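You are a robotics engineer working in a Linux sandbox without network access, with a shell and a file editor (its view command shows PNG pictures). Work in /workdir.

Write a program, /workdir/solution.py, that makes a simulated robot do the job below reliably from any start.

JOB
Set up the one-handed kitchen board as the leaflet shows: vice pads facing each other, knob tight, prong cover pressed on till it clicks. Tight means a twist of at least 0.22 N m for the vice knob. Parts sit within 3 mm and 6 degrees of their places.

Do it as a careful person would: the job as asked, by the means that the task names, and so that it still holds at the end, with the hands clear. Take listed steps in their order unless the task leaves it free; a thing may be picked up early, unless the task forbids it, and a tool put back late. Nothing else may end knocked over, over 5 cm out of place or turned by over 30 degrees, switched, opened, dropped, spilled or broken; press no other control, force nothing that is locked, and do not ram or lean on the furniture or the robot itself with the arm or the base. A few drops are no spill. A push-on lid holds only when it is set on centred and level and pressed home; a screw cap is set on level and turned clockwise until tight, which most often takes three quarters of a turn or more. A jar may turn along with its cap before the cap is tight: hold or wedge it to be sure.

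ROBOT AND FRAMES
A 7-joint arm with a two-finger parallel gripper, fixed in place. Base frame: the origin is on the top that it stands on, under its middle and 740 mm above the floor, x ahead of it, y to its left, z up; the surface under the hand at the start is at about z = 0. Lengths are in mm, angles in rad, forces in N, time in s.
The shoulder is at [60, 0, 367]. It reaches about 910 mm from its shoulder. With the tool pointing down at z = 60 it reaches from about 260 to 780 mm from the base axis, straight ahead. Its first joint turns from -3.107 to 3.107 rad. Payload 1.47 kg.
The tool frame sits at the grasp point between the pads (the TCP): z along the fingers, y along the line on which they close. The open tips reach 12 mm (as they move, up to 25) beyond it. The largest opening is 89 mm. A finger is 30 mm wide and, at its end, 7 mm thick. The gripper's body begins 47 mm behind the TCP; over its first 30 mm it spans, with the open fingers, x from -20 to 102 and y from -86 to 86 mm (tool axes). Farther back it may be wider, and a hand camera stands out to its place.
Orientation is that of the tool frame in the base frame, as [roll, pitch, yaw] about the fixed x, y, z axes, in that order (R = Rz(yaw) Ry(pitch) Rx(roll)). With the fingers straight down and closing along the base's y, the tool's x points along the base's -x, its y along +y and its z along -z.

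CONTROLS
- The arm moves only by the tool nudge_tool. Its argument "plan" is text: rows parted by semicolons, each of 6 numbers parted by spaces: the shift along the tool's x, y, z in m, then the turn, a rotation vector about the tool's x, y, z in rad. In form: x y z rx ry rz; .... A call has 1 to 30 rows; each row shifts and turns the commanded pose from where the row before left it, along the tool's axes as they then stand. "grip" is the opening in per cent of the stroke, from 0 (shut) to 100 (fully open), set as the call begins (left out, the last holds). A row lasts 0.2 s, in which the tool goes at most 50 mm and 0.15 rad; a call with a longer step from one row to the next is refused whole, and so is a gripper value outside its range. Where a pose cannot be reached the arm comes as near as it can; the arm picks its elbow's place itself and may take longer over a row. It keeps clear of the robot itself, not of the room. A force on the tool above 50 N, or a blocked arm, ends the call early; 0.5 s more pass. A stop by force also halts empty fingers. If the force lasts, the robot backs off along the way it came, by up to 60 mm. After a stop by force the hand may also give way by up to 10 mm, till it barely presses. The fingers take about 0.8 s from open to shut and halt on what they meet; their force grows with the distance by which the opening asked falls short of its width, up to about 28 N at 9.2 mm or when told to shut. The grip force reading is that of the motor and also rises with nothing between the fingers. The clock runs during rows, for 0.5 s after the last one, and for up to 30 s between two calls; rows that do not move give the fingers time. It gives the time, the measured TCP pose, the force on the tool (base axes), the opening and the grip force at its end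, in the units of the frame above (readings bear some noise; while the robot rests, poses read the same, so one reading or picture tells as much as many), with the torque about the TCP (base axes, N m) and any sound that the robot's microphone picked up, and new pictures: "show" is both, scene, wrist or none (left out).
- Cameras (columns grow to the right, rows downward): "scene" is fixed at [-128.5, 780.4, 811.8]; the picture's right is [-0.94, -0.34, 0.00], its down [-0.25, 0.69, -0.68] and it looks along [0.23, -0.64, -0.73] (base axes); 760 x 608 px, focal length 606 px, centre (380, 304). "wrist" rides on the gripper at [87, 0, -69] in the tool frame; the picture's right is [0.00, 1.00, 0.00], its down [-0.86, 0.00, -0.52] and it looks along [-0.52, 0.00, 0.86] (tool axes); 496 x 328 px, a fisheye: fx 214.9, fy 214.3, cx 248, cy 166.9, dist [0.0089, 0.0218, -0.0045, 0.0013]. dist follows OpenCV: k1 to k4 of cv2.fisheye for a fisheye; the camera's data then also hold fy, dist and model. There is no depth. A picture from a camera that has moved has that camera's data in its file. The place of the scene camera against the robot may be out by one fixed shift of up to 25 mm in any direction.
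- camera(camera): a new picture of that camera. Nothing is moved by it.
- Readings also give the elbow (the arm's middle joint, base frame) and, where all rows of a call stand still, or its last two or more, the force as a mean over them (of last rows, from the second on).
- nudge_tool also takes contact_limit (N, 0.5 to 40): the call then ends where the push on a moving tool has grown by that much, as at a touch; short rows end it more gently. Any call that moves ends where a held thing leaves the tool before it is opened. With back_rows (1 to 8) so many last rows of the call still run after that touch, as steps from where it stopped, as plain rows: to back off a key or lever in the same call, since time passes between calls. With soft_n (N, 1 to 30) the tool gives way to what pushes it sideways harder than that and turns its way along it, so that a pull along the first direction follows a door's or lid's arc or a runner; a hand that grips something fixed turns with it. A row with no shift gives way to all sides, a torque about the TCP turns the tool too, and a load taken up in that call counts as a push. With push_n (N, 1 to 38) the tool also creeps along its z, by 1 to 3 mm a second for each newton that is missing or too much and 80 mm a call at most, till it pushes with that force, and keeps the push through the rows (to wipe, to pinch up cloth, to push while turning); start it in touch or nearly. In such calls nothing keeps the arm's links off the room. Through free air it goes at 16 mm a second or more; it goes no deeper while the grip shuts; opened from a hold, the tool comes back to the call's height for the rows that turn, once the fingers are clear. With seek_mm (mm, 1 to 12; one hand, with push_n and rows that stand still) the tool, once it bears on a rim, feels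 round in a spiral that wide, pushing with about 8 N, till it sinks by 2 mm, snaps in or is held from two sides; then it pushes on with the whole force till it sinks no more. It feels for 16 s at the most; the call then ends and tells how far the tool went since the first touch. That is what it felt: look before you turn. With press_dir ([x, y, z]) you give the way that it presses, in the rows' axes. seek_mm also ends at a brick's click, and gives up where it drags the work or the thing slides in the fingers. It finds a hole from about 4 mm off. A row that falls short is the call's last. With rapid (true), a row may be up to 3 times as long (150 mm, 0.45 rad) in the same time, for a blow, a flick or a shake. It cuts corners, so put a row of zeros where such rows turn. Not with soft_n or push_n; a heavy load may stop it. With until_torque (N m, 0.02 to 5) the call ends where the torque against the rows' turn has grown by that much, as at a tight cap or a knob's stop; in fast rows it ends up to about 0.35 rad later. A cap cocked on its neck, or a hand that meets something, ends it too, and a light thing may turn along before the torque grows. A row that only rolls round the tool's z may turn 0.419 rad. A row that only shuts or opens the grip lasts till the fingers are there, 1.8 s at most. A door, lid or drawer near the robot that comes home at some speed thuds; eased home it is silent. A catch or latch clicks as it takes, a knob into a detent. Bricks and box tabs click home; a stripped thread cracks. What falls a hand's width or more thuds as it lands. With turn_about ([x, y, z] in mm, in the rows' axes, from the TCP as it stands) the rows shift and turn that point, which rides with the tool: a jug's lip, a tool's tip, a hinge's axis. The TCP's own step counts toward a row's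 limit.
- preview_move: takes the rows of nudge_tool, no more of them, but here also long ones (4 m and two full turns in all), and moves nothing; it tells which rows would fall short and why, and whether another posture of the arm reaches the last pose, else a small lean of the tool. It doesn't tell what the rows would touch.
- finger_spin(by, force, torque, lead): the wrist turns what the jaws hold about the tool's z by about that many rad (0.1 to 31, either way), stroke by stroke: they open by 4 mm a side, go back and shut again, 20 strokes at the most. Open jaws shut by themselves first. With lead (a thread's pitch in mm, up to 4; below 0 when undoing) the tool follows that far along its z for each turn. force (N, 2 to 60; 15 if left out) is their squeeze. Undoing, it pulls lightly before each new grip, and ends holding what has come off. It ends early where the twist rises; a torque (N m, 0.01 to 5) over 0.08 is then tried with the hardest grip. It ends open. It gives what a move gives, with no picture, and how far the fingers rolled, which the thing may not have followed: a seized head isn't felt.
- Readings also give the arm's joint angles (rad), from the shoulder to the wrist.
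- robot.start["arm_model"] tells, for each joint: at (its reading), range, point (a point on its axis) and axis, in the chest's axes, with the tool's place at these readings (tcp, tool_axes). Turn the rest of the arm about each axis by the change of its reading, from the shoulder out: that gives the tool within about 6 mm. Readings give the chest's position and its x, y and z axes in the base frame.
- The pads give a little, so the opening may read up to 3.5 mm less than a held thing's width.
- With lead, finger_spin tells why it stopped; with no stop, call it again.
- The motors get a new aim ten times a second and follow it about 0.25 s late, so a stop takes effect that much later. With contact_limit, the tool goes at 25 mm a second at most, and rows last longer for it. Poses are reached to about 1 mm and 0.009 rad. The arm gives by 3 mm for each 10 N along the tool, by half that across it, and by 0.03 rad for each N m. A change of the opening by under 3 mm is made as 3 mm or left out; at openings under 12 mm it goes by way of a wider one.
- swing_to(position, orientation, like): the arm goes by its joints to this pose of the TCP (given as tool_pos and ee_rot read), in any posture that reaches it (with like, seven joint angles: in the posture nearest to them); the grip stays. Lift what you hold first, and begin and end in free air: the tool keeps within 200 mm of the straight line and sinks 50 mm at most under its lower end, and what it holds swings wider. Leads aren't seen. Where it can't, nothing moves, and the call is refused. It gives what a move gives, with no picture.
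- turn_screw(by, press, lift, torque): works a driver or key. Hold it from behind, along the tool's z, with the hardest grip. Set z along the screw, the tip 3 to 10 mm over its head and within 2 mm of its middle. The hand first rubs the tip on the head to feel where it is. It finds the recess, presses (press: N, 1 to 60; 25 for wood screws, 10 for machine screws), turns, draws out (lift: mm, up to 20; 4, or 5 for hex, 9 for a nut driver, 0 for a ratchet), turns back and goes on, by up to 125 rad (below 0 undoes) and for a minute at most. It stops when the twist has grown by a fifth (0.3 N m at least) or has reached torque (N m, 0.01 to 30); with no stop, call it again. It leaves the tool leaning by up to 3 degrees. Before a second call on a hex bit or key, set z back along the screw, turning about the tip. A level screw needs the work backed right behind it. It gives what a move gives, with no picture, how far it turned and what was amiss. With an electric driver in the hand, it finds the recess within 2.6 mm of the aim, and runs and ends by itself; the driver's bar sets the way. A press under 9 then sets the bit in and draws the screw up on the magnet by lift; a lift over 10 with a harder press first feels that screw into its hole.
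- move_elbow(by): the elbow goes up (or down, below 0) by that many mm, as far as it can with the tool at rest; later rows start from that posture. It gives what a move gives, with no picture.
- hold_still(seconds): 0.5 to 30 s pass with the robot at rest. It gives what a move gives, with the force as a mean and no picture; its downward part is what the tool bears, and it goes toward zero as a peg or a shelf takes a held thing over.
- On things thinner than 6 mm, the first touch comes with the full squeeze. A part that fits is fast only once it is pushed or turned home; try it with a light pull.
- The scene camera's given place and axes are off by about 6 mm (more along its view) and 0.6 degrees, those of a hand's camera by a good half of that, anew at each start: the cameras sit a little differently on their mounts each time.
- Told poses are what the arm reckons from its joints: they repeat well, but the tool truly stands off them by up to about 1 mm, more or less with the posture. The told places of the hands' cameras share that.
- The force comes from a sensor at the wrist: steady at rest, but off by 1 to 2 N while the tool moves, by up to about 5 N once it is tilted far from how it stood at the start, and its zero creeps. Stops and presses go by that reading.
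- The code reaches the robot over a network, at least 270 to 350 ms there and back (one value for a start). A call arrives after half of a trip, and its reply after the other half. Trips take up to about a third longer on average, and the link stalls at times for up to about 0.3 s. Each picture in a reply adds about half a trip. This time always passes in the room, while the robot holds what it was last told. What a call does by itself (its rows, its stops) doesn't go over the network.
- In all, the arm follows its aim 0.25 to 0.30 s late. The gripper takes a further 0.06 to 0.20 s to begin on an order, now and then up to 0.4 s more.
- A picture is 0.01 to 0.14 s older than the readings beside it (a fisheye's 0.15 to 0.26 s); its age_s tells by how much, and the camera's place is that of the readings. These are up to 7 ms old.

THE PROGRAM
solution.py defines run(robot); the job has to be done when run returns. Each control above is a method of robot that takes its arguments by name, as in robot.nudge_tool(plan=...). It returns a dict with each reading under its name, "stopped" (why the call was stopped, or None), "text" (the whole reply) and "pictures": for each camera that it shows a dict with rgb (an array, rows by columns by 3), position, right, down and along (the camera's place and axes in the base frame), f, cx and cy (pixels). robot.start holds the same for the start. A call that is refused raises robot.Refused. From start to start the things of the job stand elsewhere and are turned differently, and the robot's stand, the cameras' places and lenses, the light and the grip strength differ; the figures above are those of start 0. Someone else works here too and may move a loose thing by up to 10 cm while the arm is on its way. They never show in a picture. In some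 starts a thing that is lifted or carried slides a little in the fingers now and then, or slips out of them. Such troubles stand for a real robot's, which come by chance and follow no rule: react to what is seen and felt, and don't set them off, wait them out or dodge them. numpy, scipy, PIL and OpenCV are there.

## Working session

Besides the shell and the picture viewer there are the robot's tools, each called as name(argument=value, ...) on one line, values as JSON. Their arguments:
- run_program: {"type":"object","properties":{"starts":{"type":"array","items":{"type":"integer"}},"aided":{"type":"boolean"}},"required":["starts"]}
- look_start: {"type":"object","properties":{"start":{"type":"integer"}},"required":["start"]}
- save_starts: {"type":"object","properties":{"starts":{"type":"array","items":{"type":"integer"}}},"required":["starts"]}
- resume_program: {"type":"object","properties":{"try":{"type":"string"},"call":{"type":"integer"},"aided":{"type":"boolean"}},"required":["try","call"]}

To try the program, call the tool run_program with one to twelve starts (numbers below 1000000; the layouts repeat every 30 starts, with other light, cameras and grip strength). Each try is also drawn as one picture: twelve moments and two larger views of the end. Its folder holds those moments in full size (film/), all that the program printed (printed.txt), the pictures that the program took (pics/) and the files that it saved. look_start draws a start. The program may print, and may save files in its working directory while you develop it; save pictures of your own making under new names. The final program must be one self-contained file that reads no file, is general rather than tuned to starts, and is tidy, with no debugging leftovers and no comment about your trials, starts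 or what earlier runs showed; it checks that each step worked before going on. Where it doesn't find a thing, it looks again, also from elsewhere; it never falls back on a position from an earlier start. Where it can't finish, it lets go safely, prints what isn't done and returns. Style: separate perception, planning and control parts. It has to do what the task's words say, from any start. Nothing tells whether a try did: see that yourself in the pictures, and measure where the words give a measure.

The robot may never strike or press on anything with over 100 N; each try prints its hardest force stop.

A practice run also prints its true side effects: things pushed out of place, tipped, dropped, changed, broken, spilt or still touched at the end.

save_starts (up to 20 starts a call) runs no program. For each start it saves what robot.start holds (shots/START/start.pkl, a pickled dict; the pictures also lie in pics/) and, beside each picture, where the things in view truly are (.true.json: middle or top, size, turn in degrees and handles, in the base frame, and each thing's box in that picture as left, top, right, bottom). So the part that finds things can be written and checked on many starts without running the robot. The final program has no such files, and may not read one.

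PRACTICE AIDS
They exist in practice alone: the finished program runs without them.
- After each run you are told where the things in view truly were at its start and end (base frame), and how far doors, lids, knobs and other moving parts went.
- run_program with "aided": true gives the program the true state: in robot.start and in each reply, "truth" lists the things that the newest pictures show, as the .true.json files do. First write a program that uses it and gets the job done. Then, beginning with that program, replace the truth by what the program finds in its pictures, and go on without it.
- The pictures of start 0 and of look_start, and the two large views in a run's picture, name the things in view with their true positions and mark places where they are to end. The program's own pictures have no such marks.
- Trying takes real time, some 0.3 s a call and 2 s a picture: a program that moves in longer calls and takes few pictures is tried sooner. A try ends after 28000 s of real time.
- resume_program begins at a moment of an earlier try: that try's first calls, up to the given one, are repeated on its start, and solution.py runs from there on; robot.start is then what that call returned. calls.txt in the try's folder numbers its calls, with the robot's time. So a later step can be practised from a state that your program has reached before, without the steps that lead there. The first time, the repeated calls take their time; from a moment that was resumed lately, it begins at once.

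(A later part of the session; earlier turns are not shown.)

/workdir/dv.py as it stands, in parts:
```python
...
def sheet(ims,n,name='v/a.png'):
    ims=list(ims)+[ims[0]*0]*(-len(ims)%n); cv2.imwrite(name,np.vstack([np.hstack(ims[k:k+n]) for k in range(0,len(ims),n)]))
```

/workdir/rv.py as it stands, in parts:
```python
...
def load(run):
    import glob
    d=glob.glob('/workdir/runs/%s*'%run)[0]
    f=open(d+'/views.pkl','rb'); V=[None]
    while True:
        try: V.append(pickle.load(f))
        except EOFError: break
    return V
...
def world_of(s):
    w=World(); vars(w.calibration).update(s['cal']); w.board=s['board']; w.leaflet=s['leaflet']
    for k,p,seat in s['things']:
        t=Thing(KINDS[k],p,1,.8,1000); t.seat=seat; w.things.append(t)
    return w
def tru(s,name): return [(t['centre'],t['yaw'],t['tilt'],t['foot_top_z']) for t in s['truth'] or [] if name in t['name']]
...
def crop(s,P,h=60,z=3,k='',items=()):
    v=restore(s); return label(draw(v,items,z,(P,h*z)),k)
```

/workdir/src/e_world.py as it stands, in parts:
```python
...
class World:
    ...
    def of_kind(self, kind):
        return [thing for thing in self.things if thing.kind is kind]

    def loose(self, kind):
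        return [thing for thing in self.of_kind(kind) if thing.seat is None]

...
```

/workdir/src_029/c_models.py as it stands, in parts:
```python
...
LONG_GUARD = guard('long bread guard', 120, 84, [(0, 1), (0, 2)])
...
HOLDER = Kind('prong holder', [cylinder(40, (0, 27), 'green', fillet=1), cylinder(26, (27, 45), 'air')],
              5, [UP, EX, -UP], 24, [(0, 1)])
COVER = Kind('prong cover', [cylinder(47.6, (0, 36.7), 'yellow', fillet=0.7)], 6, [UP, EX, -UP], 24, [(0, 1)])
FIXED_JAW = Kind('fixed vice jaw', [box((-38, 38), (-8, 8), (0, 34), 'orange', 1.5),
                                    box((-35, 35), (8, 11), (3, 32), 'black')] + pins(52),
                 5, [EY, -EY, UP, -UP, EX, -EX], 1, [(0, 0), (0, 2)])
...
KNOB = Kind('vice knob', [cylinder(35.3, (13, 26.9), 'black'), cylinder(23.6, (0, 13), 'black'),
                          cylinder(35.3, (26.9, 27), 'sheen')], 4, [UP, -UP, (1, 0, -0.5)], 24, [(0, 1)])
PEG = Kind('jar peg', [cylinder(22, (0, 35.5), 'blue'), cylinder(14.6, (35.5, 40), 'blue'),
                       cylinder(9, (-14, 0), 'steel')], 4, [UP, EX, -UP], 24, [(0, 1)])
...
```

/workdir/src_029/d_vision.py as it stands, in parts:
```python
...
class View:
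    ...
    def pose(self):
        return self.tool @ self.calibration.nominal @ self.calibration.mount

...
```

View /workdir/v/a.png

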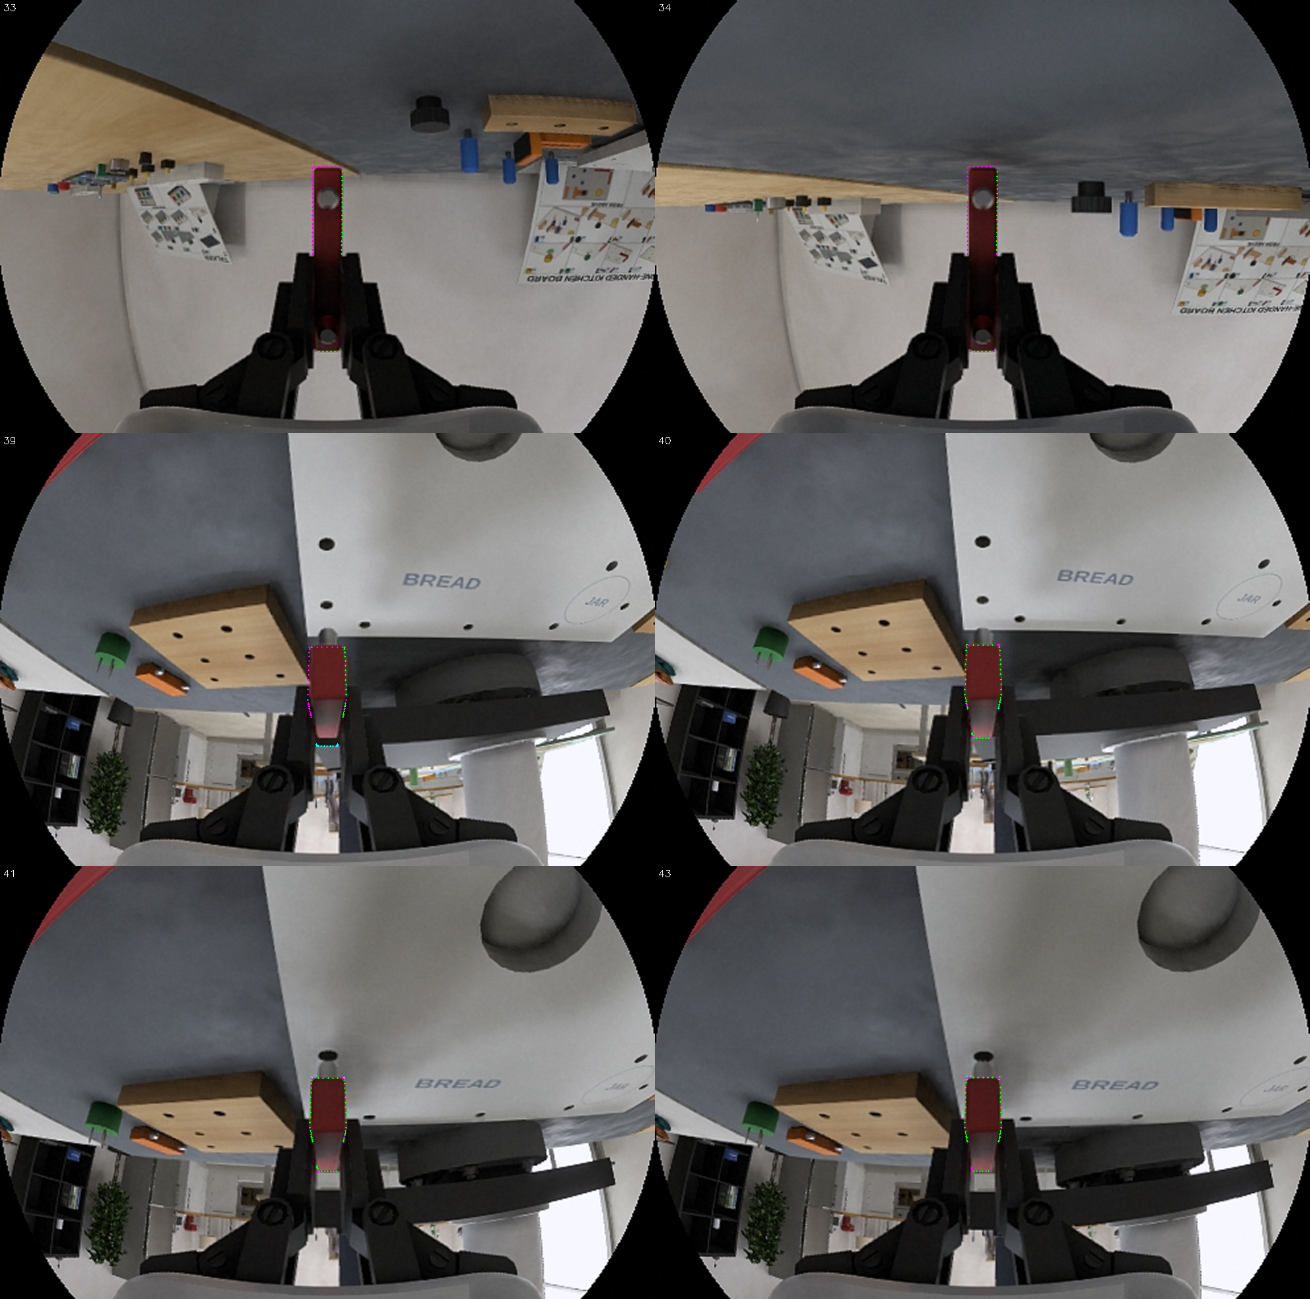

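```bash
cd /workdir && cat >> rv.py <<'E'
_C={}
def cached(run):
    if run not in _C: _C[run]=load(run)
    return _C[run]
def lines(run,a,b,width=170):
    for l in open('/workdir/runs/%s/log0.txt'%run):
        f=l.split()
        try: v=int(f[2])
        except: continue
        if a<=v<=b and 'board' not in f[3]: print(l.rstrip()[:width])
def admits(run,K,after):
    return [int(l.split()[2]) for l in open('/workdir/runs/%s/log0.txt'%run) if 'admit '+K.name in l and int(l.split()[2])>after]
E
cat > q.py <<'E'
from rv import *
cases=[('033_start10',KNOB,493),('033_start11',KNOB,238),('033_start2',KNOB,634),('033_start5',KNOB,421),('033_start6',KNOB,154),('033_start10',COVER,88),('033_start5',COVER,87)]
ims=[]
for run,K,a in cases:
    V=cached(run); A=admits(run,K,a)
    for e in (A[1],A[5]):
        w=world_of(V[e+1]); t=w.of_kind(K)[0]
        print(run,e,K.name,t.middle,t.pose[2,:3],tru(V[e],K.name))
        ims+=[crop(V[k],t.middle,36,3,'%s %d'%(run[9:],k),[t.solids]) for k in (e-2,e-1,e)]
sheet(ims,6)
E
OMP_NUM_THREADS=1 python q.py
```

```text
033_start10 498 vice knob [300.312  -3.78   46.333] [-0.  0.  1.] [([304.0, -3.0, 46.0], 91.0, 90, [25.0, 67.0])]
033_start10 523 vice knob [281.194   2.269  36.229] [ 0. -0. -1.] [([281.0, 2.0, 42.0], 70.0, 180, [28.0, 55.0])]
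033_start11 243 vice knob [ 382.5   -104.529   18.34 ] [0. 0. 1.] [([385.0, -103.0, 18.0], 18.0, 90, [-7.0, 43.0])]
033_start11 271 vice knob [ 382.206 -116.804   18.257] [-0. -0.  1.] [([385.0, -115.0, 18.0], 0.0, 90, [-7.0, 43.0])]
033_start2 641 vice knob [ 422.38  -375.592   18.345] [ 0. -0.  1.] [([425.0, -370.0, 14.0], -65.0, 180, [0.0, 27.0])]
033_start2 665 vice knob [ 424.225 -369.323    8.447] [-0. -0. -1.] [([425.0, -370.0, 14.0], -65.0, 180, [0.0, 27.0])]
033_start5 426 vice knob [ 276.626 -192.142   18.174] [0. 0. 1.] [([277.0, -194.0, 18.0], 172.0, 90, [-3.0, 39.0])]
033_start5 451 vice knob [ 261.208 -173.18     8.621] [-0.  0. -1.] [([261.0, -173.0, 14.0], 179.0, 180, [0.0, 27.0])]
033_start6 159 vice knob [ -33.1   -221.494   29.052] [ 0. -0. -1.] [([-33.0, -221.0, 34.0], 118.0, 180, [20.0, 47.0])]
033_start6 183 vice knob [ -33.006 -221.334   29.097] [ 0. -0. -1.] [([-33.0, -221.0, 34.0], 118.0, 180, [20.0, 47.0])]
033_start10 93 prong cover [382.183 305.648  18.536] [0. 0. 1.] [([382.0, 306.0, 19.0], -124.0, 180, [0.0, 37.0])]
033_start10 163 prong cover [318.799 483.541  18.428] [0. 0. 1.] [([319.0, 484.0, 19.0], 143.0, 180, [0.0, 37.0])]
033_start5 92 prong cover [707.408  79.388  19.053] [ 0. -0.  1.] [([708.0, 79.0, 19.0], -166.0, 180, [0.0, 37.0])]
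033_start5 156 prong cover [ 200.127 -451.411   19.107] [ 0. -0.  1.] [([200.0, -452.0, 19.0], -2.0, 180, [0.0, 37.0])]
```

View /workdir/v/a.png

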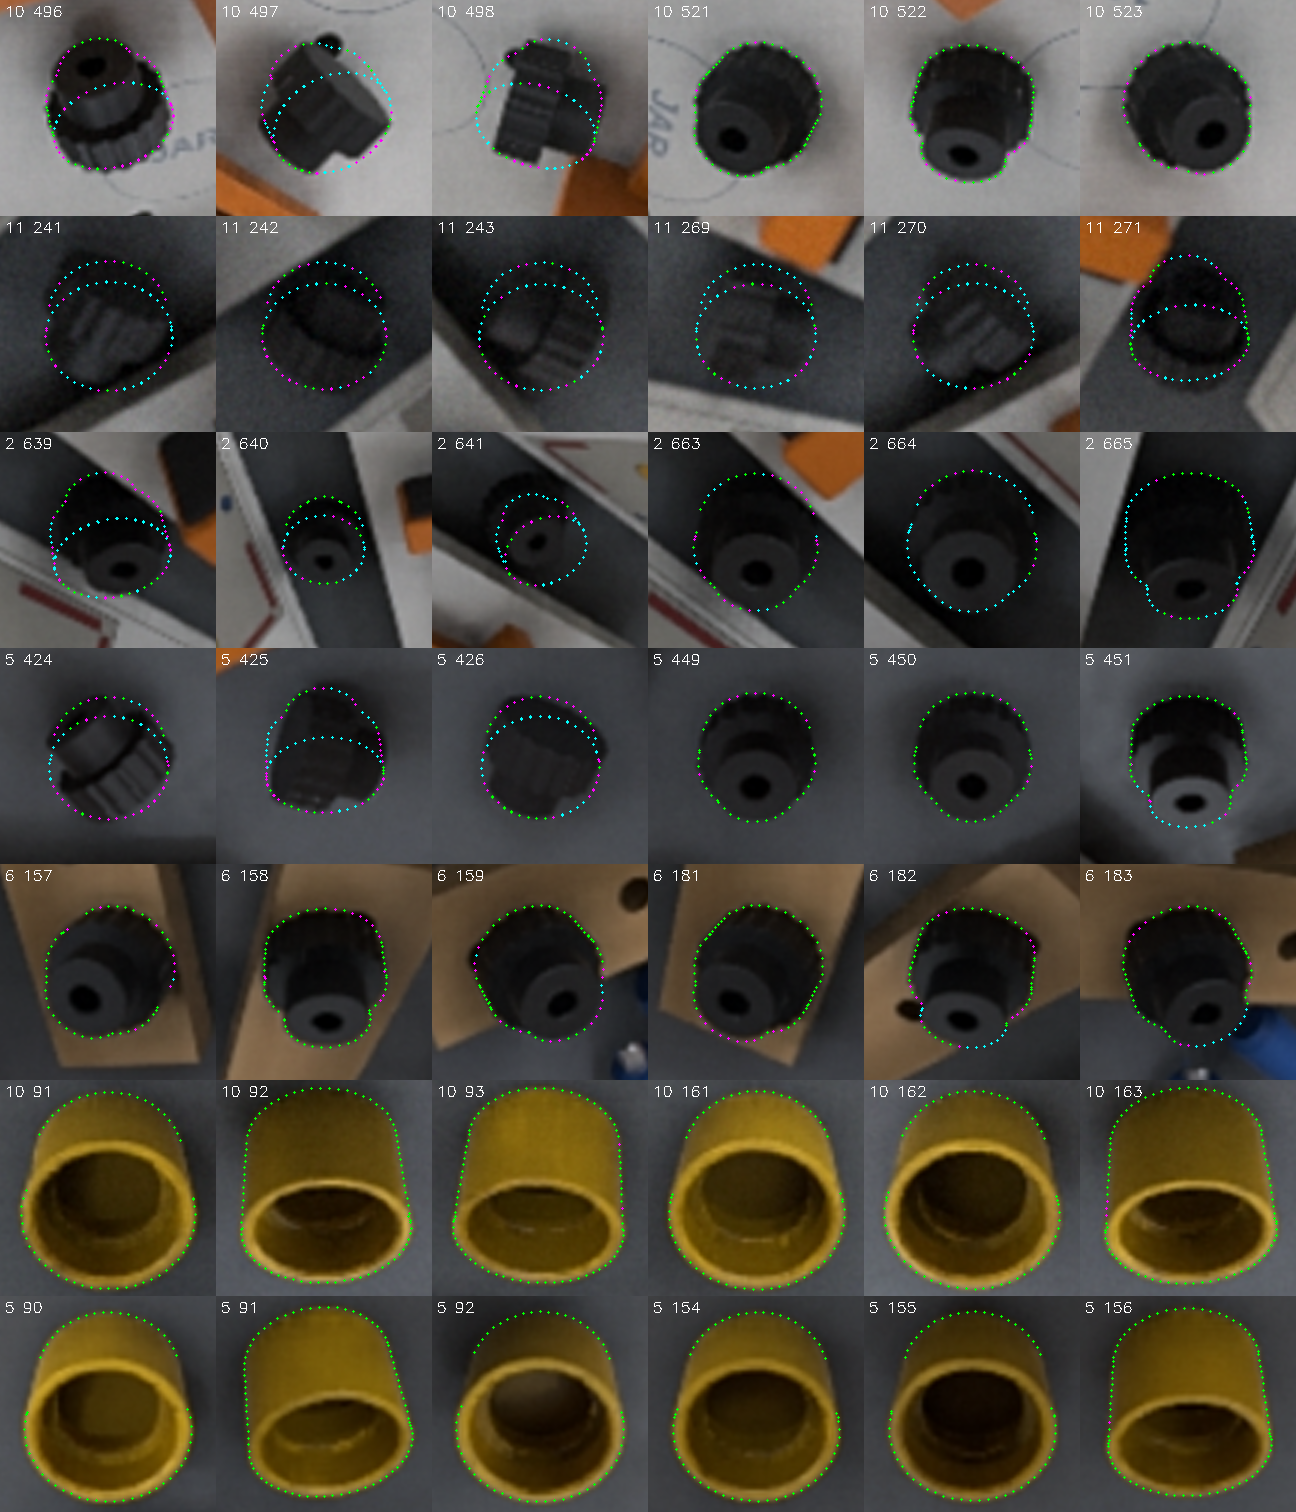

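```bash
cd /workdir && cat > q.py <<'E'
from rv import *
cases=[('033_start11',HOLDER,72,(1,2)),('033_start2',HOLDER,104,(1,3,8,12)),('033_start11',FIXED_JAW,150,(1,5)),('033_start10',PEG,766,(0,)),('033_start0',LONG_GUARD,47,(1,)),('033_start10',FIXED_JAW,413,(1,15)),('033_start0',PEG,231,(1,5))]
ims=[]
for run,K,a,ns in cases:
    V=cached(run); A=admits(run,K,a if K is not PEG or run[-2:]!='10' else 640)
    for n in ns:
        e=A[n]
        w=world_of(V[e+1]); T=w.loose(K)
        if not T: print('none',run,e); continue
        t=T[-1]
        print(run,e,K.name,t.middle,t.pose[2,:3],tru(V[e],K.name))
        ims+=[crop(V[k],t.middle,54,2,'%s %d'%(run[9:],k),[t.solids]) for k in (e-2,e-1,e)]
sheet(ims,6)
E
OMP_NUM_THREADS=1 python q.py
```

```text
033_start11 77 prong holder [349.379 129.243  35.615] [-0.874  0.482  0.064] [([357.0, 125.0, 38.0], -120.0, 91, [10.0, 66.0])]
033_start11 80 prong holder [348.736 128.324  36.975] [ 1.    -0.02   0.022] [([357.0, 125.0, 38.0], -120.0, 91, [10.0, 66.0])]
033_start2 109 prong holder [323.568 -63.959  19.739] [ 1. -0. -0.] [([324.0, -73.0, 20.0], 177.0, 90, [-3.0, 43.0])]
033_start2 115 prong holder [427.572 -63.005  19.85 ] [ 1. -0. -0.] [([432.0, -71.0, 20.0], 24.0, 90, [-7.0, 47.0])]
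033_start2 171 prong holder [459.22   10.308  19.911] [ 1.  0. -0.] [([468.0, 13.0, 20.0], -68.0, 90, [-7.0, 47.0])]
033_start2 199 prong holder [  77.226 -371.237   19.732] [ 1. -0. -0.] [([83.0, -379.0, 20.0], -144.0, 90, [-3.0, 43.0])]
033_start11 155 fixed vice jaw [308.249 -22.988  35.268] [ 0.02  -1.     0.014] [([314.0, -20.0, 38.0], -65.0, 90, [28.0, 47.0])]
033_start11 171 fixed vice jaw [308.343 -22.871  35.431] [-0.017 -1.    -0.023] [([314.0, -20.0, 38.0], -65.0, 90, [28.0, 47.0])]
033_start10 646 jar peg [ 402.499 -308.7     30.853] [-0.  0.  1.] [([403.0, -309.0, 27.0], 36.0, 0, [0.0, 54.0]), ([229.0, -121.0, 55.0], -133.0, 0, [28.0, 82.0]), ([210.0, -2.0, 41.0], 35.0, 0, [14.0, 68.0])]
033_start0 52 long bread guard [174.095 211.586   6.248] [0. 1. 0.] [([179.0, 209.0, 6.0], 60.0, 90, [0.0, 12.0])]
033_start10 418 fixed vice jaw [158.838 165.203  39.258] [ 0.951  0.31  -0.004] [([158.0, 160.0, 39.0], 3.0, 90, [0.0, 78.0])]
033_start10 460 fixed vice jaw [139.043 185.963  11.043] [-0.  1.  0.] [([139.0, 181.0, 10.0], 0.0, 90, [0.0, 19.0])]
033_start0 234 jar peg [294.079   8.27   38.962] [ 1. -0.  0.] [([241.0, -138.0, 27.0], -22.0, 0, [0.0, 54.0]), ([183.0, 17.0, 41.0], 27.0, 0, [14.0, 68.0]), ([292.0, 14.0, 39.0], 23.0, 90, [23.0, 54.0])]
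033_start0 252 jar peg [290.052  18.033  38.856] [ 1.  0. -0.] [([261.0, 1.0, 41.0], 86.0, 0, [14.0, 68.0]), ([183.0, 17.0, 41.0], 27.0, 0, [14.0, 68.0]), ([291.0, 22.0, 39.0], -1.0, 90, [24.0, 54.0])]
```

View /workdir/v/a.png

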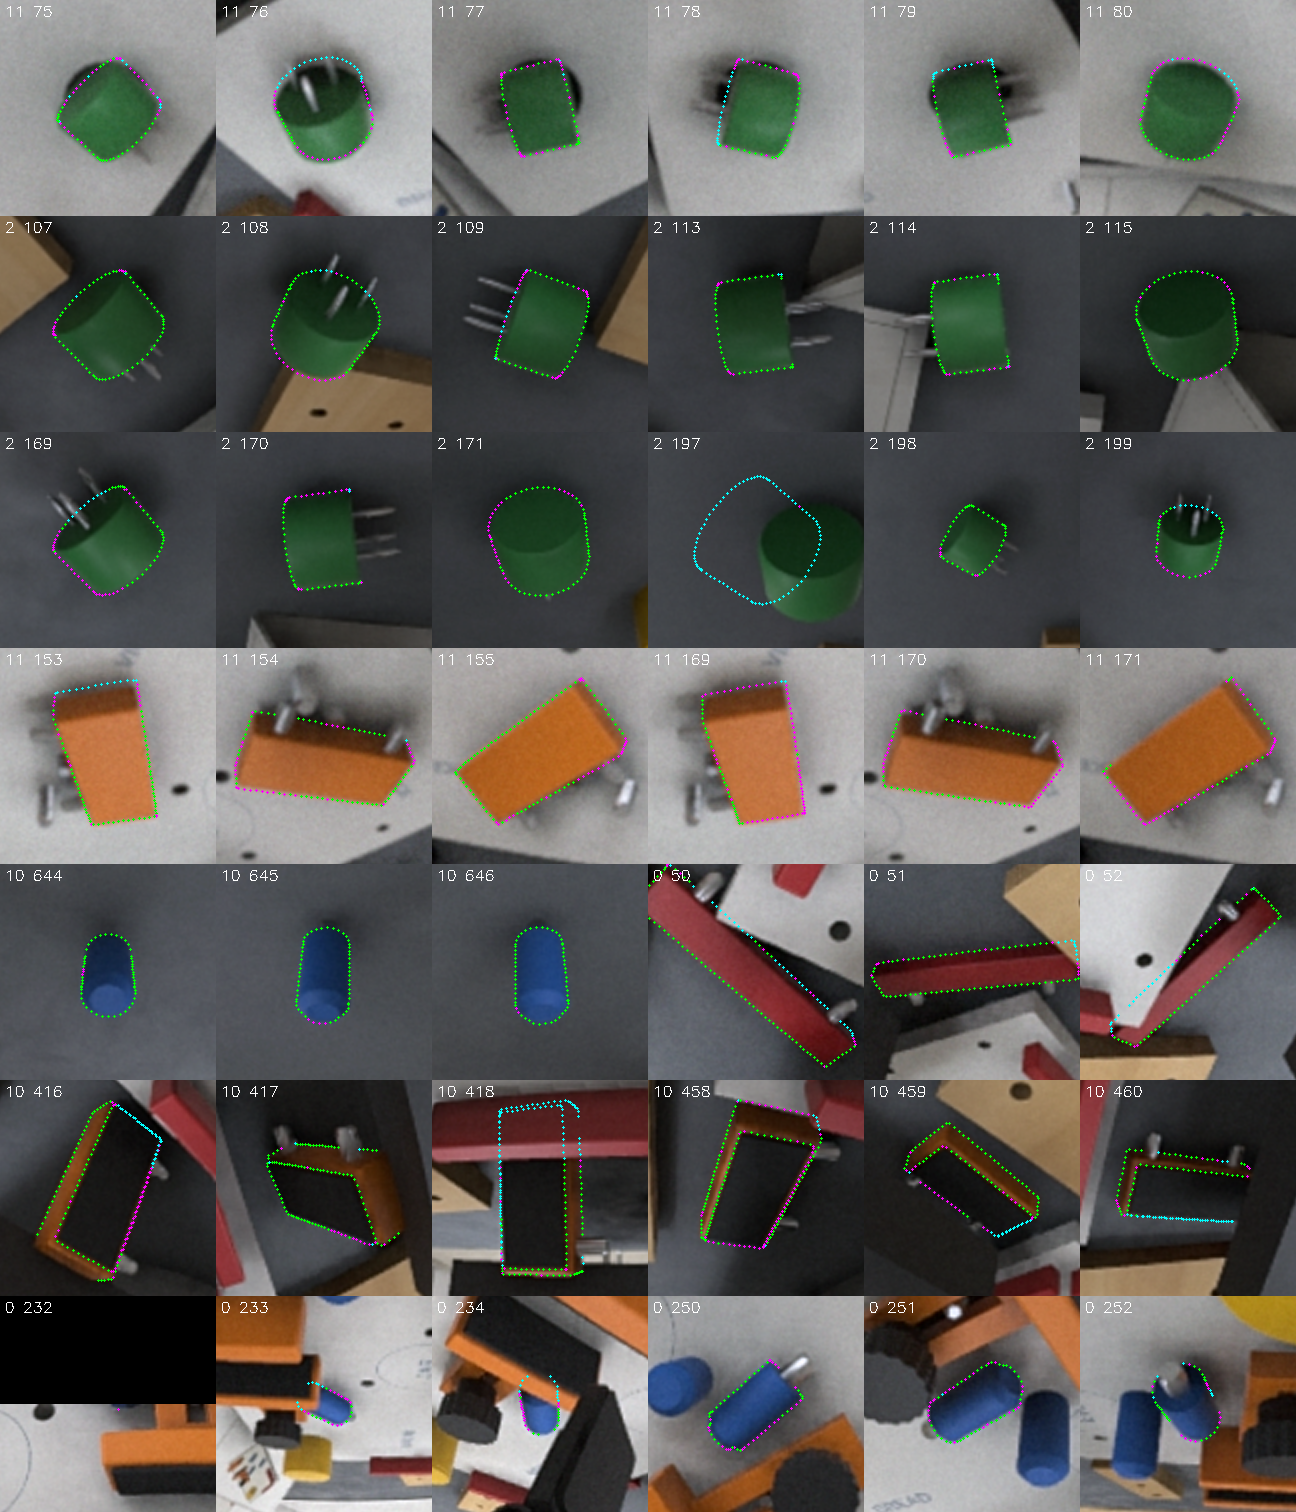

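```bash
cd /workdir && cat > q.py <<'E'
from rv import *
lines('033_start11',72,100); print(); lines('033_start11',150,162); print(); lines('033_start2',104,135,140); print(); lines('033_start2',255,300,140)
E
OMP_NUM_THREADS=1 python q.py | grep -v "cut:\|in hand\|lined up" | cut -c1-150 | head -150
```

```text
 364   785  72    pre-grasp q0.68 a0.82 [ 0.024  0.412 -0.051 -0.    -0.    -0.   ]
 370   798  72    gripped 39.1 24.1 [-0.322  0.43   0.745  0.001  0.002 -0.001] [ 0.62 -1.53  0.2 ]
 374   806  72 TESTDROP prong holder [334. 146.   0.] -11
 376   809  72 LOST prong holder 0.0 [334.4 145.5 124.3]
 376   809  72 SETBACK the part slipped out
 376   809  72 ==== step prong holder
 377   811  72 search [334. 146.   0.] ['prong holder']
 382   819  74 admit prong holder [348.3 127.7  35.4] [-0.87  0.48  0.06] q0.52 a0.63 p1731
 391   836  77 admit prong holder [349.4 129.2  35.6] [-0.87  0.48  0.06] q0.39 a0.72 p5150
 391   836  77 SETBACK no way was found to take the prong holder
 391   836  77 ==== step prong holder
 400   856  80 admit prong holder [348.7 128.3  37. ] [-0.86  0.52  0.02] q0.55 a0.77 p4669
 401   861  80 plan False c4.7 w40 [353 125  57] tilt14 [ 236 -427   40] tilt15
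 404   868  81    pre-grasp q0.75 a0.49 [-0.03   0.705 -0.037 -0.    -0.     0.003]
 410   880  81    gripped 40.1 25.3 [ 0.506  0.009  0.135 -0.001 -0.004  0.001] [ 1.45 -1.02  0.29]
 423   908  83    touch [ 0.276  0.7   -0.295 -0.002 -0.001 -0.   ] [ 0.56 -0.29  0.99] False
 425   913  83 ==== step prong holder
 435   932  86 admit prong holder [ 231.6 -422.1   19.7] [ 1. -0. -0.] q0.73 a0.89 p4987
 436   935  86 plan True c6.2 w40 [ 221 -397   31] tilt30 [348 140  56] tilt60
 441   943  87    pre-grasp q0.79 a0.93 [ 0.064 -0.064 -0.147  0.     0.     0.006]
 448   958  87    gripped 39.6 24.0 [ 0.405 -0.496  0.195  0.001  0.002 -0.007] [ 0.25 -1.17  1.35]
 468   992  90    touch [ 0.581  0.498 15.687  0.     0.007  0.001] [ 0.3  0.8 -8.9] False
 483  1016  92    touch [-0.492  0.818 12.315 -0.004  0.    -0.003] [-0.2  0.5  1.5] False
 484  1033  92    seek 12.315381865726202  [1.121, 0.691, -0.237, 2.149, -0.529, 1.216, 2.808] elbow: [169.0, 198.2, 560.1] joints allow a turn about 
 500  1058  94    touch [ 0.502  0.274 11.886 -0.005  0.001  0.007] [-0.3  0.7  1. ] False
 501  1076  94    seek 11.786188192101974 es: [1.126, 0.696, -0.246, 2.143, -0.524, 1.218, 2.8] elbow: [169.2, 199.1, 558.9] joints allow a turn about
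 519  1103  96    touch [ 0.277  1.051 11.81  -0.004 -0.003 -0.002] [-0.3  0.3  1.1] False
 520  1120  96    seek 11.609954008606024 s: [1.131, 0.703, -0.248, 2.131, -0.515, 1.225, 2.789] elbow: [168.8, 201.0, 557.8] joints allow a turn abou
 523  1124  96 SETBACK the part does not go in
 537  1152  98    touch [ 1.121  1.072 11.334  0.014 -0.01  -0.004] [ -0.52  -1.76 -20.78] False
 539  1155  98 ==== step prong holder

 752  1611 150    pre-grasp q0.95 a0.81 [ 1.136 -0.257 -0.008 -0.     0.     0.   ]
 757  1623 150    gripped 76.1 25.1 [-0.054 -0.027 -0.033  0.005  0.001  0.   ] [ 1.11 -1.35  1.91]
 762  1634 150 TESTDROP fixed vice jaw [330. -14.  -0.] -9
 764  1638 150 LOST fixed vice jaw 0.0 [318.9 -12.8 110.6]
 764  1638 150 SETBACK the part slipped out
 764  1638 150 ==== step fixed vice jaw
 765  1640 150 search [319. -13.   0.] ['fixed vice jaw']
 772  1653 152 admit fixed vice jaw [308.4 -21.5  36.3] [-0.   -1.   -0.01] q0.85 a0.51 p3174
 781  1669 155 admit fixed vice jaw [308.2 -23.   35.3] [ 0.02 -1.    0.01] q0.78 a0.61 p9437
 782  1676 155 plan True c8.2 w76 [297 -29  58] tilt29 [ 304 -133   59] tilt60
 789  1688 156    pre-grasp q0.92 a0.79 [ 1.98   2.041 -0.007 -0.001 -0.     0.019]
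 789  1688 156 SETBACK the part is no longer where it was
 789  1688 156 ==== step fixed vice jaw
 800  1707 159 admit fixed vice jaw [306.2 -23.8  35.6] [-0.02 -1.   -0.02] q0.77 a0.56 p9395
 801  1711 159 plan True c4.9 w76 [317 -19  56] tilt31 [ 304 -131   57] tilt60
 804  1718 160    pre-grasp q0.77 a-0.07 [-0.943  0.326 -0.132 -0.    -0.001 -0.011]
 804  1718 160 SETBACK the part is no longer where it was
 804  1718 160 ==== step fixed vice jaw

 442   949 104    pre-grasp q0.72 a0.89 [ 0.286  0.054 -0.015 -0.    -0.     0.   ]
 444   957 104    gripped 39.6 27.3 [ 0.31   0.063  0.321 -0.003 -0.001 -0.002] [-0.49 -0.54  0.13]
 449   970 104 TESTDROP prong holder [322. -50.   0.] 12
 451   973 104 LOST prong holder 0.0 [321.7 -49.8 123.4]
 451   973 104 SETBACK the part slipped out
 451   973 104 ==== step prong holder
 452   975 104 search [322. -50.   0.] ['prong holder']
 457   985 106 admit prong holder [323.8 -64.   20. ] [ 1. -0.  0.] q0.77 a0.82 p1900
 465   999 109 admit prong holder [323.6 -64.   19.7] [ 1. -0. -0.] q0.67 a0.84 p5805
 466  1002 109 plan True c6.3 w40 [321 -91  31] tilt30 [ 342 -225   57] tilt60
 470  1010 110    pre-grasp q0.68 a0.72 [-0.11  -0.372 -0.152 -0.     0.    -0.001]
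 476  1023 110    gripped 39.2 27.7 [ 0.418 -0.447  0.189  0.006  0.004  0.001] [-0.39 -1.75  2.7 ]
 479  1029 110    HEARD heard: thud stopped: the held thing left the tool; the commanded pose is now the
 479  1029 110 LOST prong holder 0.0 [ 351.5 -129.3  129.4]
 479  1029 110 SETBACK the part slipped out
 479  1029 110 ==== step prong holder
 480  1031 110 search [ 352. -129.    0.] ['prong holder']
 484  1038 112 admit prong holder [428.  -62.9  20. ] [ 1. -0.  0.] q0.53 a0.65 p1575
 499  1064 115 admit prong holder [427.6 -63.   19.9] [ 1. -0. -0.] q0.80 a0.89 p5590
 500  1067 115 plan True c7.4 w40 [417 -38  31] tilt30 [ 342 -225   57] tilt60
 505  1077 116    pre-grasp q0.78 a0.89 [ 0.621 -1.046  0.004  0.     0.     0.001]
 511  1090 116    gripped 39.6 27.6 [ 0.142 -0.026  0.271  0.003  0.003  0.008] [-0.46  0.08 -0.86]
 543  1141 120    touch [-0.319 -0.477 16.151  0.006  0.004  0.001] [-1.1 -0.3 -9.9] False
 560  1167 123    touch [ 0.073 -0.884 14.047 -0.002 -0.004  0.002] [-0.2  0.1  0.6] False
 561  1184 123    seek 14.146869793034782 , 0.77, 0.188, 1.974, 0.541, 1.306, -2.775] elbow: [147.1, -225.0, 541.1] joints allow a turn abou
 577  1209 125    touch [-0.156 -0.89  12.169 -0.003 -0.003  0.002] [-0.2  0.   0.9] False
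 578  1226 125    seek 12.069255165491526  0.771, 0.169, 1.974, 0.56, 1.312, -2.787] elbow: [147.8, -225.0, 541.0] joints allow a turn about
 594  1251 127    touch [-0.558 -0.426 12.15   0.003 -0.007  0.   ] [-0.3 -0.5  0.9] False
 595  1268 127    seek 12.050116262014846  [-1.239, 0.768, 0.18, 1.981, 0.553, 1.306, -2.782] elbow: [147.1, -225.0, 541.9] joints allow a t
 597  1270 127 SETBACK the part does not go in
 609  1293 129    free_hand: the part sits badly in the fingers
 618  1311 131    free_hand: the part sits badly in the fingers
 626  1336 131 ==== step prong holder
 636  1352 134 admit prong holder [  69.4 -382.7   19.8] [ 1. -0.  0.] q0.75 a0.89 p5787
 636  1352 134 admit parts block [ 489.8 -984.2   16. ] [-0.01 -0.12  0.99] q0.63 a0.86 p808
 637  1356 134 plan True c6.0 w40 [  95 -393   31] tilt30 [ 342 -225   57] tilt60
 642  1366 135    pre-grasp q0.83 a0.89 [-0.224 -0.264 -0.145 -0.    -0.     0.   ]
 648  1379 135    gripped 39.6 28.2 [-0.048  0.074 -0.85   0.002  0.007 -0.006] [-0.08 -0.1  -0.28]

1332  2756 256 LOST prong holder 13.2 [ 344.3 -214.6   93.3]
1332  2756 256 SETBACK the part slipped out
1333  2758 256 ==== step prong holder
1334  2760 256 search [ 344. -215.    0.] ['prong holder']
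1338  2766 258 admit prong holder [ 344.1 -214.6   46.5] [0.02 0.01 1.  ] q0.64 a0.79 p2296
1346  2780 261 admit prong holder [ 344.2 -214.5   46.4] [-0.01  0.02  1.  ] q0.70 a0.84 p6866
1347  2784 261 plan True c2.7 w40 [ 344 -215   73] tilt1 [ 344 -215   56] tilt0
1350  2791 262    pre-grasp q0.79 a0.78 [ 0.055 -0.065 -0.152 -0.     0.     0.   ]
1357  2803 262    gripped 39.6 27.6 [ 0.659  0.513  0.109 -0.     0.001  0.006] [0.45 0.57 0.25]
1371  2827 264    touch [-0.215 -0.398 16.545  0.003  0.003 -0.001] [  2.8  -2.1 -19.1] False
1383  2847 266    touch [-0.274 -0.341 16.642  0.002  0.003 -0.   ] [ -0.1  -1.1 -12.1] False
1384  2864 266    seek 16.44152176341371 3, 0.265, -0.049, 2.655, 0.052, 0.22, 1.435] elbow: [165.0, -72.0, 635.9] joints allow a turn about
1390  2874 266 LOST prong holder 0.0 [ 343.4 -213.3  123.3]
1390  2874 266 SETBACK the part slipped out
1390  2874 266 ==== step prong holder
1391  2876 266 search [ 343. -213.    0.] ['prong holder']
1395  2882 268 admit prong holder [ 342.2 -212.5   46.4] [0.01 0.02 1.  ] q0.69 a0.80 p2291
1403  2897 271 admit prong holder [ 342.3 -212.3   46.6] [0.01 0.02 1.  ] q0.68 a0.85 p6875
1404  2900 271 plan True c2.7 w40 [ 342 -212   73] tilt1 [ 344 -215   56] tilt0
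1406  2905 272    pre-grasp q0.89 a0.84 [ 0.109  0.145 -0.197 -0.    -0.     0.   ]
1413  2916 272    gripped 40.0 27.3 [-0.283  0.436 -0.31  -0.001  0.001  0.007] [-0.24  0.95  0.14]
1427  2940 274    touch [ 1.151 -0.936 16.431  0.002 -0.003 -0.006] [ -0.7  -1.7 -20.3] False
1431  2948 274 LOST prong holder 0.0 [ 344.3 -215.5  123.4]
1431  2948 274 SETBACK the part slipped out
1431  2948 274 ==== step prong holder
1432  2950 274 search [ 344. -216.    0.] ['prong holder']
1436  2956 276 admit prong holder [ 344.  -214.4   46.7] [-0.02  0.01  1.  ] q0.70 a0.83 p2270
1444  2972 279 admit prong holder [ 344.1 -214.5   46.5] [-0.    0.01  1.  ] q0.68 a0.84 p6864
1445  2975 279 plan True c2.7 w40 [ 344 -215   73] tilt1 [ 344 -215   56] tilt0
1448  2983 280    pre-grasp q0.90 a0.86 [-0.303  0.06  -0.157  0.    -0.    -0.   ]
1455  2994 280    gripped 40.0 27.9 [-0.239 -0.587  0.17  -0.002 -0.008  0.006] [-0.2   0.72  0.22]
1465  3011 282    touch [ 1.2   -1.147 16.968 -0.003 -0.002 -0.006] [  1.3  -1.1 -16.3] False
1479  3040 284    touch [ 2.543 -1.444 -2.347 -0.005 -0.002  0.001] [0.2 1.5 9. ] False
1489  3055 286 inspect prong holder q0.68 a0.77 [ 2.057  1.479 17.317  0.005  0.005 -0.   ]
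1489  3055 286 ==== step prong holder
1497  3070 289 admit prong holder [ 345.9 -216.7   46.5] [-0.    0.02  1.  ] q0.68 a0.85 p6833
1498  3073 289 plan True c2.7 w40 [ 345 -217   73] tilt1 [ 344 -215   56] tilt0
1501  3080 290    pre-grasp q0.80 a0.78 [-0.148 -0.065 -0.135  0.     0.     0.   ]
1507  3091 290    gripped 39.6 27.4 [-0.107 -0.006 -0.083  0.002 -0.001  0.001] [0.06 0.38 0.46]
1521  3119 292    touch [ 1.444 -1.914 -3.377  0.003 -0.002  0.004] [-1.3  0.   9.7] False
1531  3135 294 inspect prong holder q0.78 a0.83 [ 1.423  1.05  17.042  0.008  0.011  0.   ]
1531  3135 294 ==== step fixed vice jaw
1539  3151 297 admit fixed vice jaw [ 102.1 -162.2    8.3] [-0. -1.  0.] q0.85 a0.87 p6534
1539  3151 297 drag [ 108.43  -162.248   52.23 ] [-0.351  0.54  -0.765] [ -5.229 -59.772   0.   ]
1546  3173 297    pressed [-0.83  -0.452 -9.23   0.     0.     0.002] [-0.4  0.2  1.5]
1547  3177 297    dragged [ -5.33  -60.552 -11.73    0.      0.      0.002] [-0.5  0.2  1.4]
1550  3181 297 ==== step fixed vice jaw
1560  3199 300 admit fixed vice jaw [  18.4 -198.8    8. ] [-0. -1. -0.] q0.94 a0.70 p7550
```

```bash
cd /workdir && cat > q2.py <<'E'
from rv import *
lines('033_start2',310,330); print(); lines('033_start10',644,660); print();lines('033_start10',413,440,140); 
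E
OMP_NUM_THREADS=1 python q2.py | grep -v "in hand\|lined up" | cut -c1-150 | head -90
```

```text
1606  3305 310    pre-grasp q1.00 a0.91 [ 0.257 -0.286 -0.019 -0.     0.    -0.002]
1612  3318 310    gripped 76.0 27.8 [-0.29  -0.305  0.215 -0.007  0.    -0.001] [-0.7  -2.24  4.64]
1618  3330 310 TESTDROP fixed vice jaw [ 313. -486.    0.] 6
1620  3334 310 LOST fixed vice jaw 0.0 [ 301.4 -478.2  108.6]
1620  3334 310 SETBACK the part slipped out
1620  3334 310 ==== step fixed vice jaw
1621  3336 310 search [ 301. -478.    0.] ['fixed vice jaw']
1628  3348 312 search [ 429. -530.   18.] ['fixed vice jaw']
1634  3360 314 search [ 119. -530.   18.] ['fixed vice jaw']
1639  3368 316 search [ 429. -310.   18.] ['fixed vice jaw']
1645  3380 318 search [ 119. -310.   18.] ['fixed vice jaw']
1649  3388 320 search [ 429. -750.   18.] ['fixed vice jaw']
1656  3402 322 search [ 119. -750.   18.] ['fixed vice jaw']
1662  3416 324 search [430. -90.  18.] ['fixed vice jaw']
1668  3428 326 search [430. 130.  18.] ['fixed vice jaw']
1672  3435 328 SETBACK the fixed vice jaw was not found
1672  3435 328 ==== step fixed vice jaw
1673  3436 328 search [421.  16.   0.] ['fixed vice jaw']
1677  3443 330 search [430. -90.  18.] ['fixed vice jaw']

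3408  7085 646 admit jar peg [ 402.5 -308.7   30.9] [-0. -0.  1.] q1.00 a0.83 p3270
3409  7090 646 plan True c6.2 w22 [ 414 -320   59] tilt30 [303 -14  73] tilt30
3412  7096 647    pre-grasp q0.99 a0.79 [-0.272  0.186 -0.017 -0.     0.     0.   ]
3418  7106 647    gripped 20.0 27.9 [-0.832 -0.757  0.019  0.002  0.003  0.007] [ 1.79 -2.81  2.77]
3423  7118 648    cut: stopped in row 12: the force on the tool changed by as much as was ask [300.5 -17.5 114. ] [ 1.5 -2.9  3.6]
3423  7118 648 SETBACK something is in the way
3434  7140 650    cut: stopped in row 13: the force on the tool changed by as much as was ask [ 414.8 -319.8   59.2] [ 1.9 -2.5  3.3]
3434  7140 650    touch [ 0.002 -0.104 -0.024 -0.001 -0.002  0.002] [0.05 0.33 0.9 ] False
3436  7143 650 ==== step jar peg
3445  7159 653 admit jar peg [ 404.1 -307.5   30.9] [-0. -0.  1.] q0.99 a0.83 p3237
3446  7164 653 plan True c6.0 w22 [ 416 -319   59] tilt30 [300 -17  73] tilt30
3449  7170 654    pre-grasp q1.00 a0.77 [-0.077 -0.127 -0.082 -0.     0.     0.   ]
3451  7176 654    gripped 20.0 27.4 [ 0.151 -0.089  0.204 -0.001 -0.004 -0.001] [ 1.91 -2.93  2.87]
3456  7190 655    cut: stopped in row 13: the force on the tool changed by as much as was ask [300.1 -17.7 113.9] [ 1.8 -3.1  3.8]
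3456  7190 655 SETBACK something is in the way
3466  7212 657    cut: stopped in row 13: the force on the tool changed by as much as was ask [ 414.5 -318.8   59.1] [ 2.  -3.1  3.4]
3466  7212 657    touch [-0.106  0.656 -0.11  -0.001  0.001  0.   ] [ 0.09 -0.17  1.06] False
3468  7216 657 ==== step jar peg
3477  7231 660 admit jar peg [ 402.7 -307.5   30.9] [-0. -0.  1.] q0.99 a0.83 p3243
3478  7236 660 plan True c6.3 w22 [ 414 -319   59] tilt30 [300 -17  73] tilt30

2391  5070 413    pre-grasp q0.98 a0.86 [ 0.119 -0.404 -0.163 -0.     0.     0.003]
2397  5083 413    gripped 76.0 27.7 [-0.205  0.633  0.428 -0.002  0.007 -0.001] [ 1.2  -2.53  4.26]
2400  5090 413 TESTDROP fixed vice jaw [199. 173.   0.] -3
2402  5094 413 LOST fixed vice jaw 0.0 [195.9 190.5 139.3]
2402  5094 413 SETBACK the part slipped out
2402  5094 413 ==== step fixed vice jaw
2403  5096 413 search [196. 190.   0.] ['fixed vice jaw']
2407  5102 415 admit fixed vice jaw [159.1 166.3  40.3] [ 0.95  0.3  -0.01] q0.61 a0.61 p1457
2416  5121 418 admit fixed vice jaw [158.8 165.2  39.3] [ 0.95  0.31 -0.  ] q0.60 a0.60 p7759
2416  5121 418 drag [166.805 162.276 109.178] [ 0.177 -0.293 -0.939] [11.472 16.383  0.   ]
2427  5143 418    pressed [  0.795   0.024 -10.478  -0.001   0.002  -0.001] [ 1.9 -2.3  2.4]
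2428  5145 418    dragged [ 11.595  16.524 -11.978  -0.001   0.002  -0.001] [ 1.8 -2.4  2.6]
2430  5147 418 ==== step fixed vice jaw
2442  5166 421 admit fixed vice jaw [158.6 165.   39.3] [ 0.95  0.31 -0.  ] q0.65 a0.64 p7453
2442  5166 421 drag [166.387 161.704 109.184] [ 0.162 -0.302 -0.939] [11.472 16.383  0.   ]
2451  5184 421    pressed [ -0.487   1.096 -10.184  -0.002   0.001  -0.004] [ 2.4 -2.4  3.3]
2452  5187 421    dragged [ 10.913  16.796 -12.584  -0.004   0.002  -0.004] [ 1.8 -2.3  2.2]
2454  5189 421 ==== step fixed vice jaw
2463  5205 424 admit fixed vice jaw [158.6 165.3  38.9] [ 0.94  0.35 -0.  ] q0.64 a0.62 p7702
2463  5205 424 drag [166.154 161.537 108.451] [ 0.144 -0.311 -0.939] [11.472 16.383  0.   ]
2473  5224 424    pressed [ 0.546  0.163 -9.051 -0.002  0.001 -0.002] [ 1.9 -2.3  2.7]
2474  5226 424    dragged [ 12.546  17.463 -11.351  -0.002   0.001  -0.002] [ 1.7 -2.3  2.3]
2477  5230 424 ==== step fixed vice jaw
2490  5249 427 admit fixed vice jaw [158.7 165.1  39. ] [ 0.94  0.35 -0.  ] q0.67 a0.61 p7422
2490  5249 427 drag [164.316 159.639 108.272] [-0.119 -0.322 -0.939] [11.472 16.383  0.   ]
2503  5272 427    pressed [ -0.316  -0.239 -10.372  -0.002   0.002   0.004] [ 1.6 -2.5  2.5]
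2504  5274 427    dragged [ 10.784  16.561 -11.772  -0.002   0.002   0.004] [ 1.8 -2.9  2.4]
2506  5276 427 ==== step fixed vice jaw
2519  5299 430 admit fixed vice jaw [158.6 165.4  39.1] [ 0.94  0.35 -0.  ] q0.70 a0.60 p7107
2519  5299 430 drag [168.937 157.287 108.664] [-0.119 -0.322 -0.939] [11.472 16.383  0.   ]
2529  5329 430    pressed [-0.137  0.913 -9.664 -0.003  0.004  0.   ] [ 1.7 -2.7  2.3]
2530  5331 430    dragged [ 11.763  16.513 -11.264  -0.001   0.004   0.001] [ 1.6 -2.5  2.3]
2532  5333 430 ==== step fixed vice jaw
2541  5348 433 admit fixed vice jaw [158.8 165.4  39.2] [ 0.94  0.35 -0.  ] q0.63 a0.64 p7732
2541  5348 433 drag [169.109 157.276 108.798] [-0.119 -0.322 -0.939] [11.472 16.383  0.   ]
2548  5374 433    pressed [-0.309 -0.376 -9.598 -0.004 -0.003 -0.005] [ 2.  -2.6  2.5]
2549  5376 433    dragged [ 11.191  16.224 -12.298  -0.004  -0.003  -0.005] [ 1.7 -2.7  2.5]
2551  5378 433 ==== step fixed vice jaw
2564  5398 436 admit fixed vice jaw [158.8 165.   39.1] [ 0.94  0.35 -0.  ] q0.65 a0.61 p7406
2564  5398 436 drag [166.956 166.161 105.775] [-0.12  -0.321 -0.939] [ 9.962 -0.872  0.   ]
2573  5416 436    cut: stopped in row 11: the force on the tool changed by as much as was ask [166.9 166.6  99. ] [ 1.9 -2.9  3.2]
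2573  5416 436    pressed [-0.056  0.439 -6.775 -0.001  0.005 -0.003] [ 1.9 -2.9  3.2]
2574  5418 436    dragged [10.644  0.739 -6.475 -0.004  0.003  0.001] [ 1.8 -2.3  8.7]
2577  5421 436 ==== step fixed vice jaw
2588  5441 439 admit fixed vice jaw [158.9 165.4  39. ] [ 0.93  0.36 -0.  ] q0.66 a0.65 p7411
2588  5441 439 drag [167.259 166.623 103.89 ] [-0.123 -0.32  -0.939] [ 9.962 -0.872  0.   ]
2599  5470 439    cut: stopped in row 10: the force on the tool changed by as much as was ask [167.6 166.7  98.7] [ 1.8 -2.8  3.9]
2599  5470 439    pressed [ 0.341  0.077 -5.19   0.003  0.004  0.001] [ 1.8 -2.8  3.9]
2600  5471 439    dragged [11.041  0.377 -4.49   0.     0.002  0.001] [ 1.7 -2.6 13.4]
```

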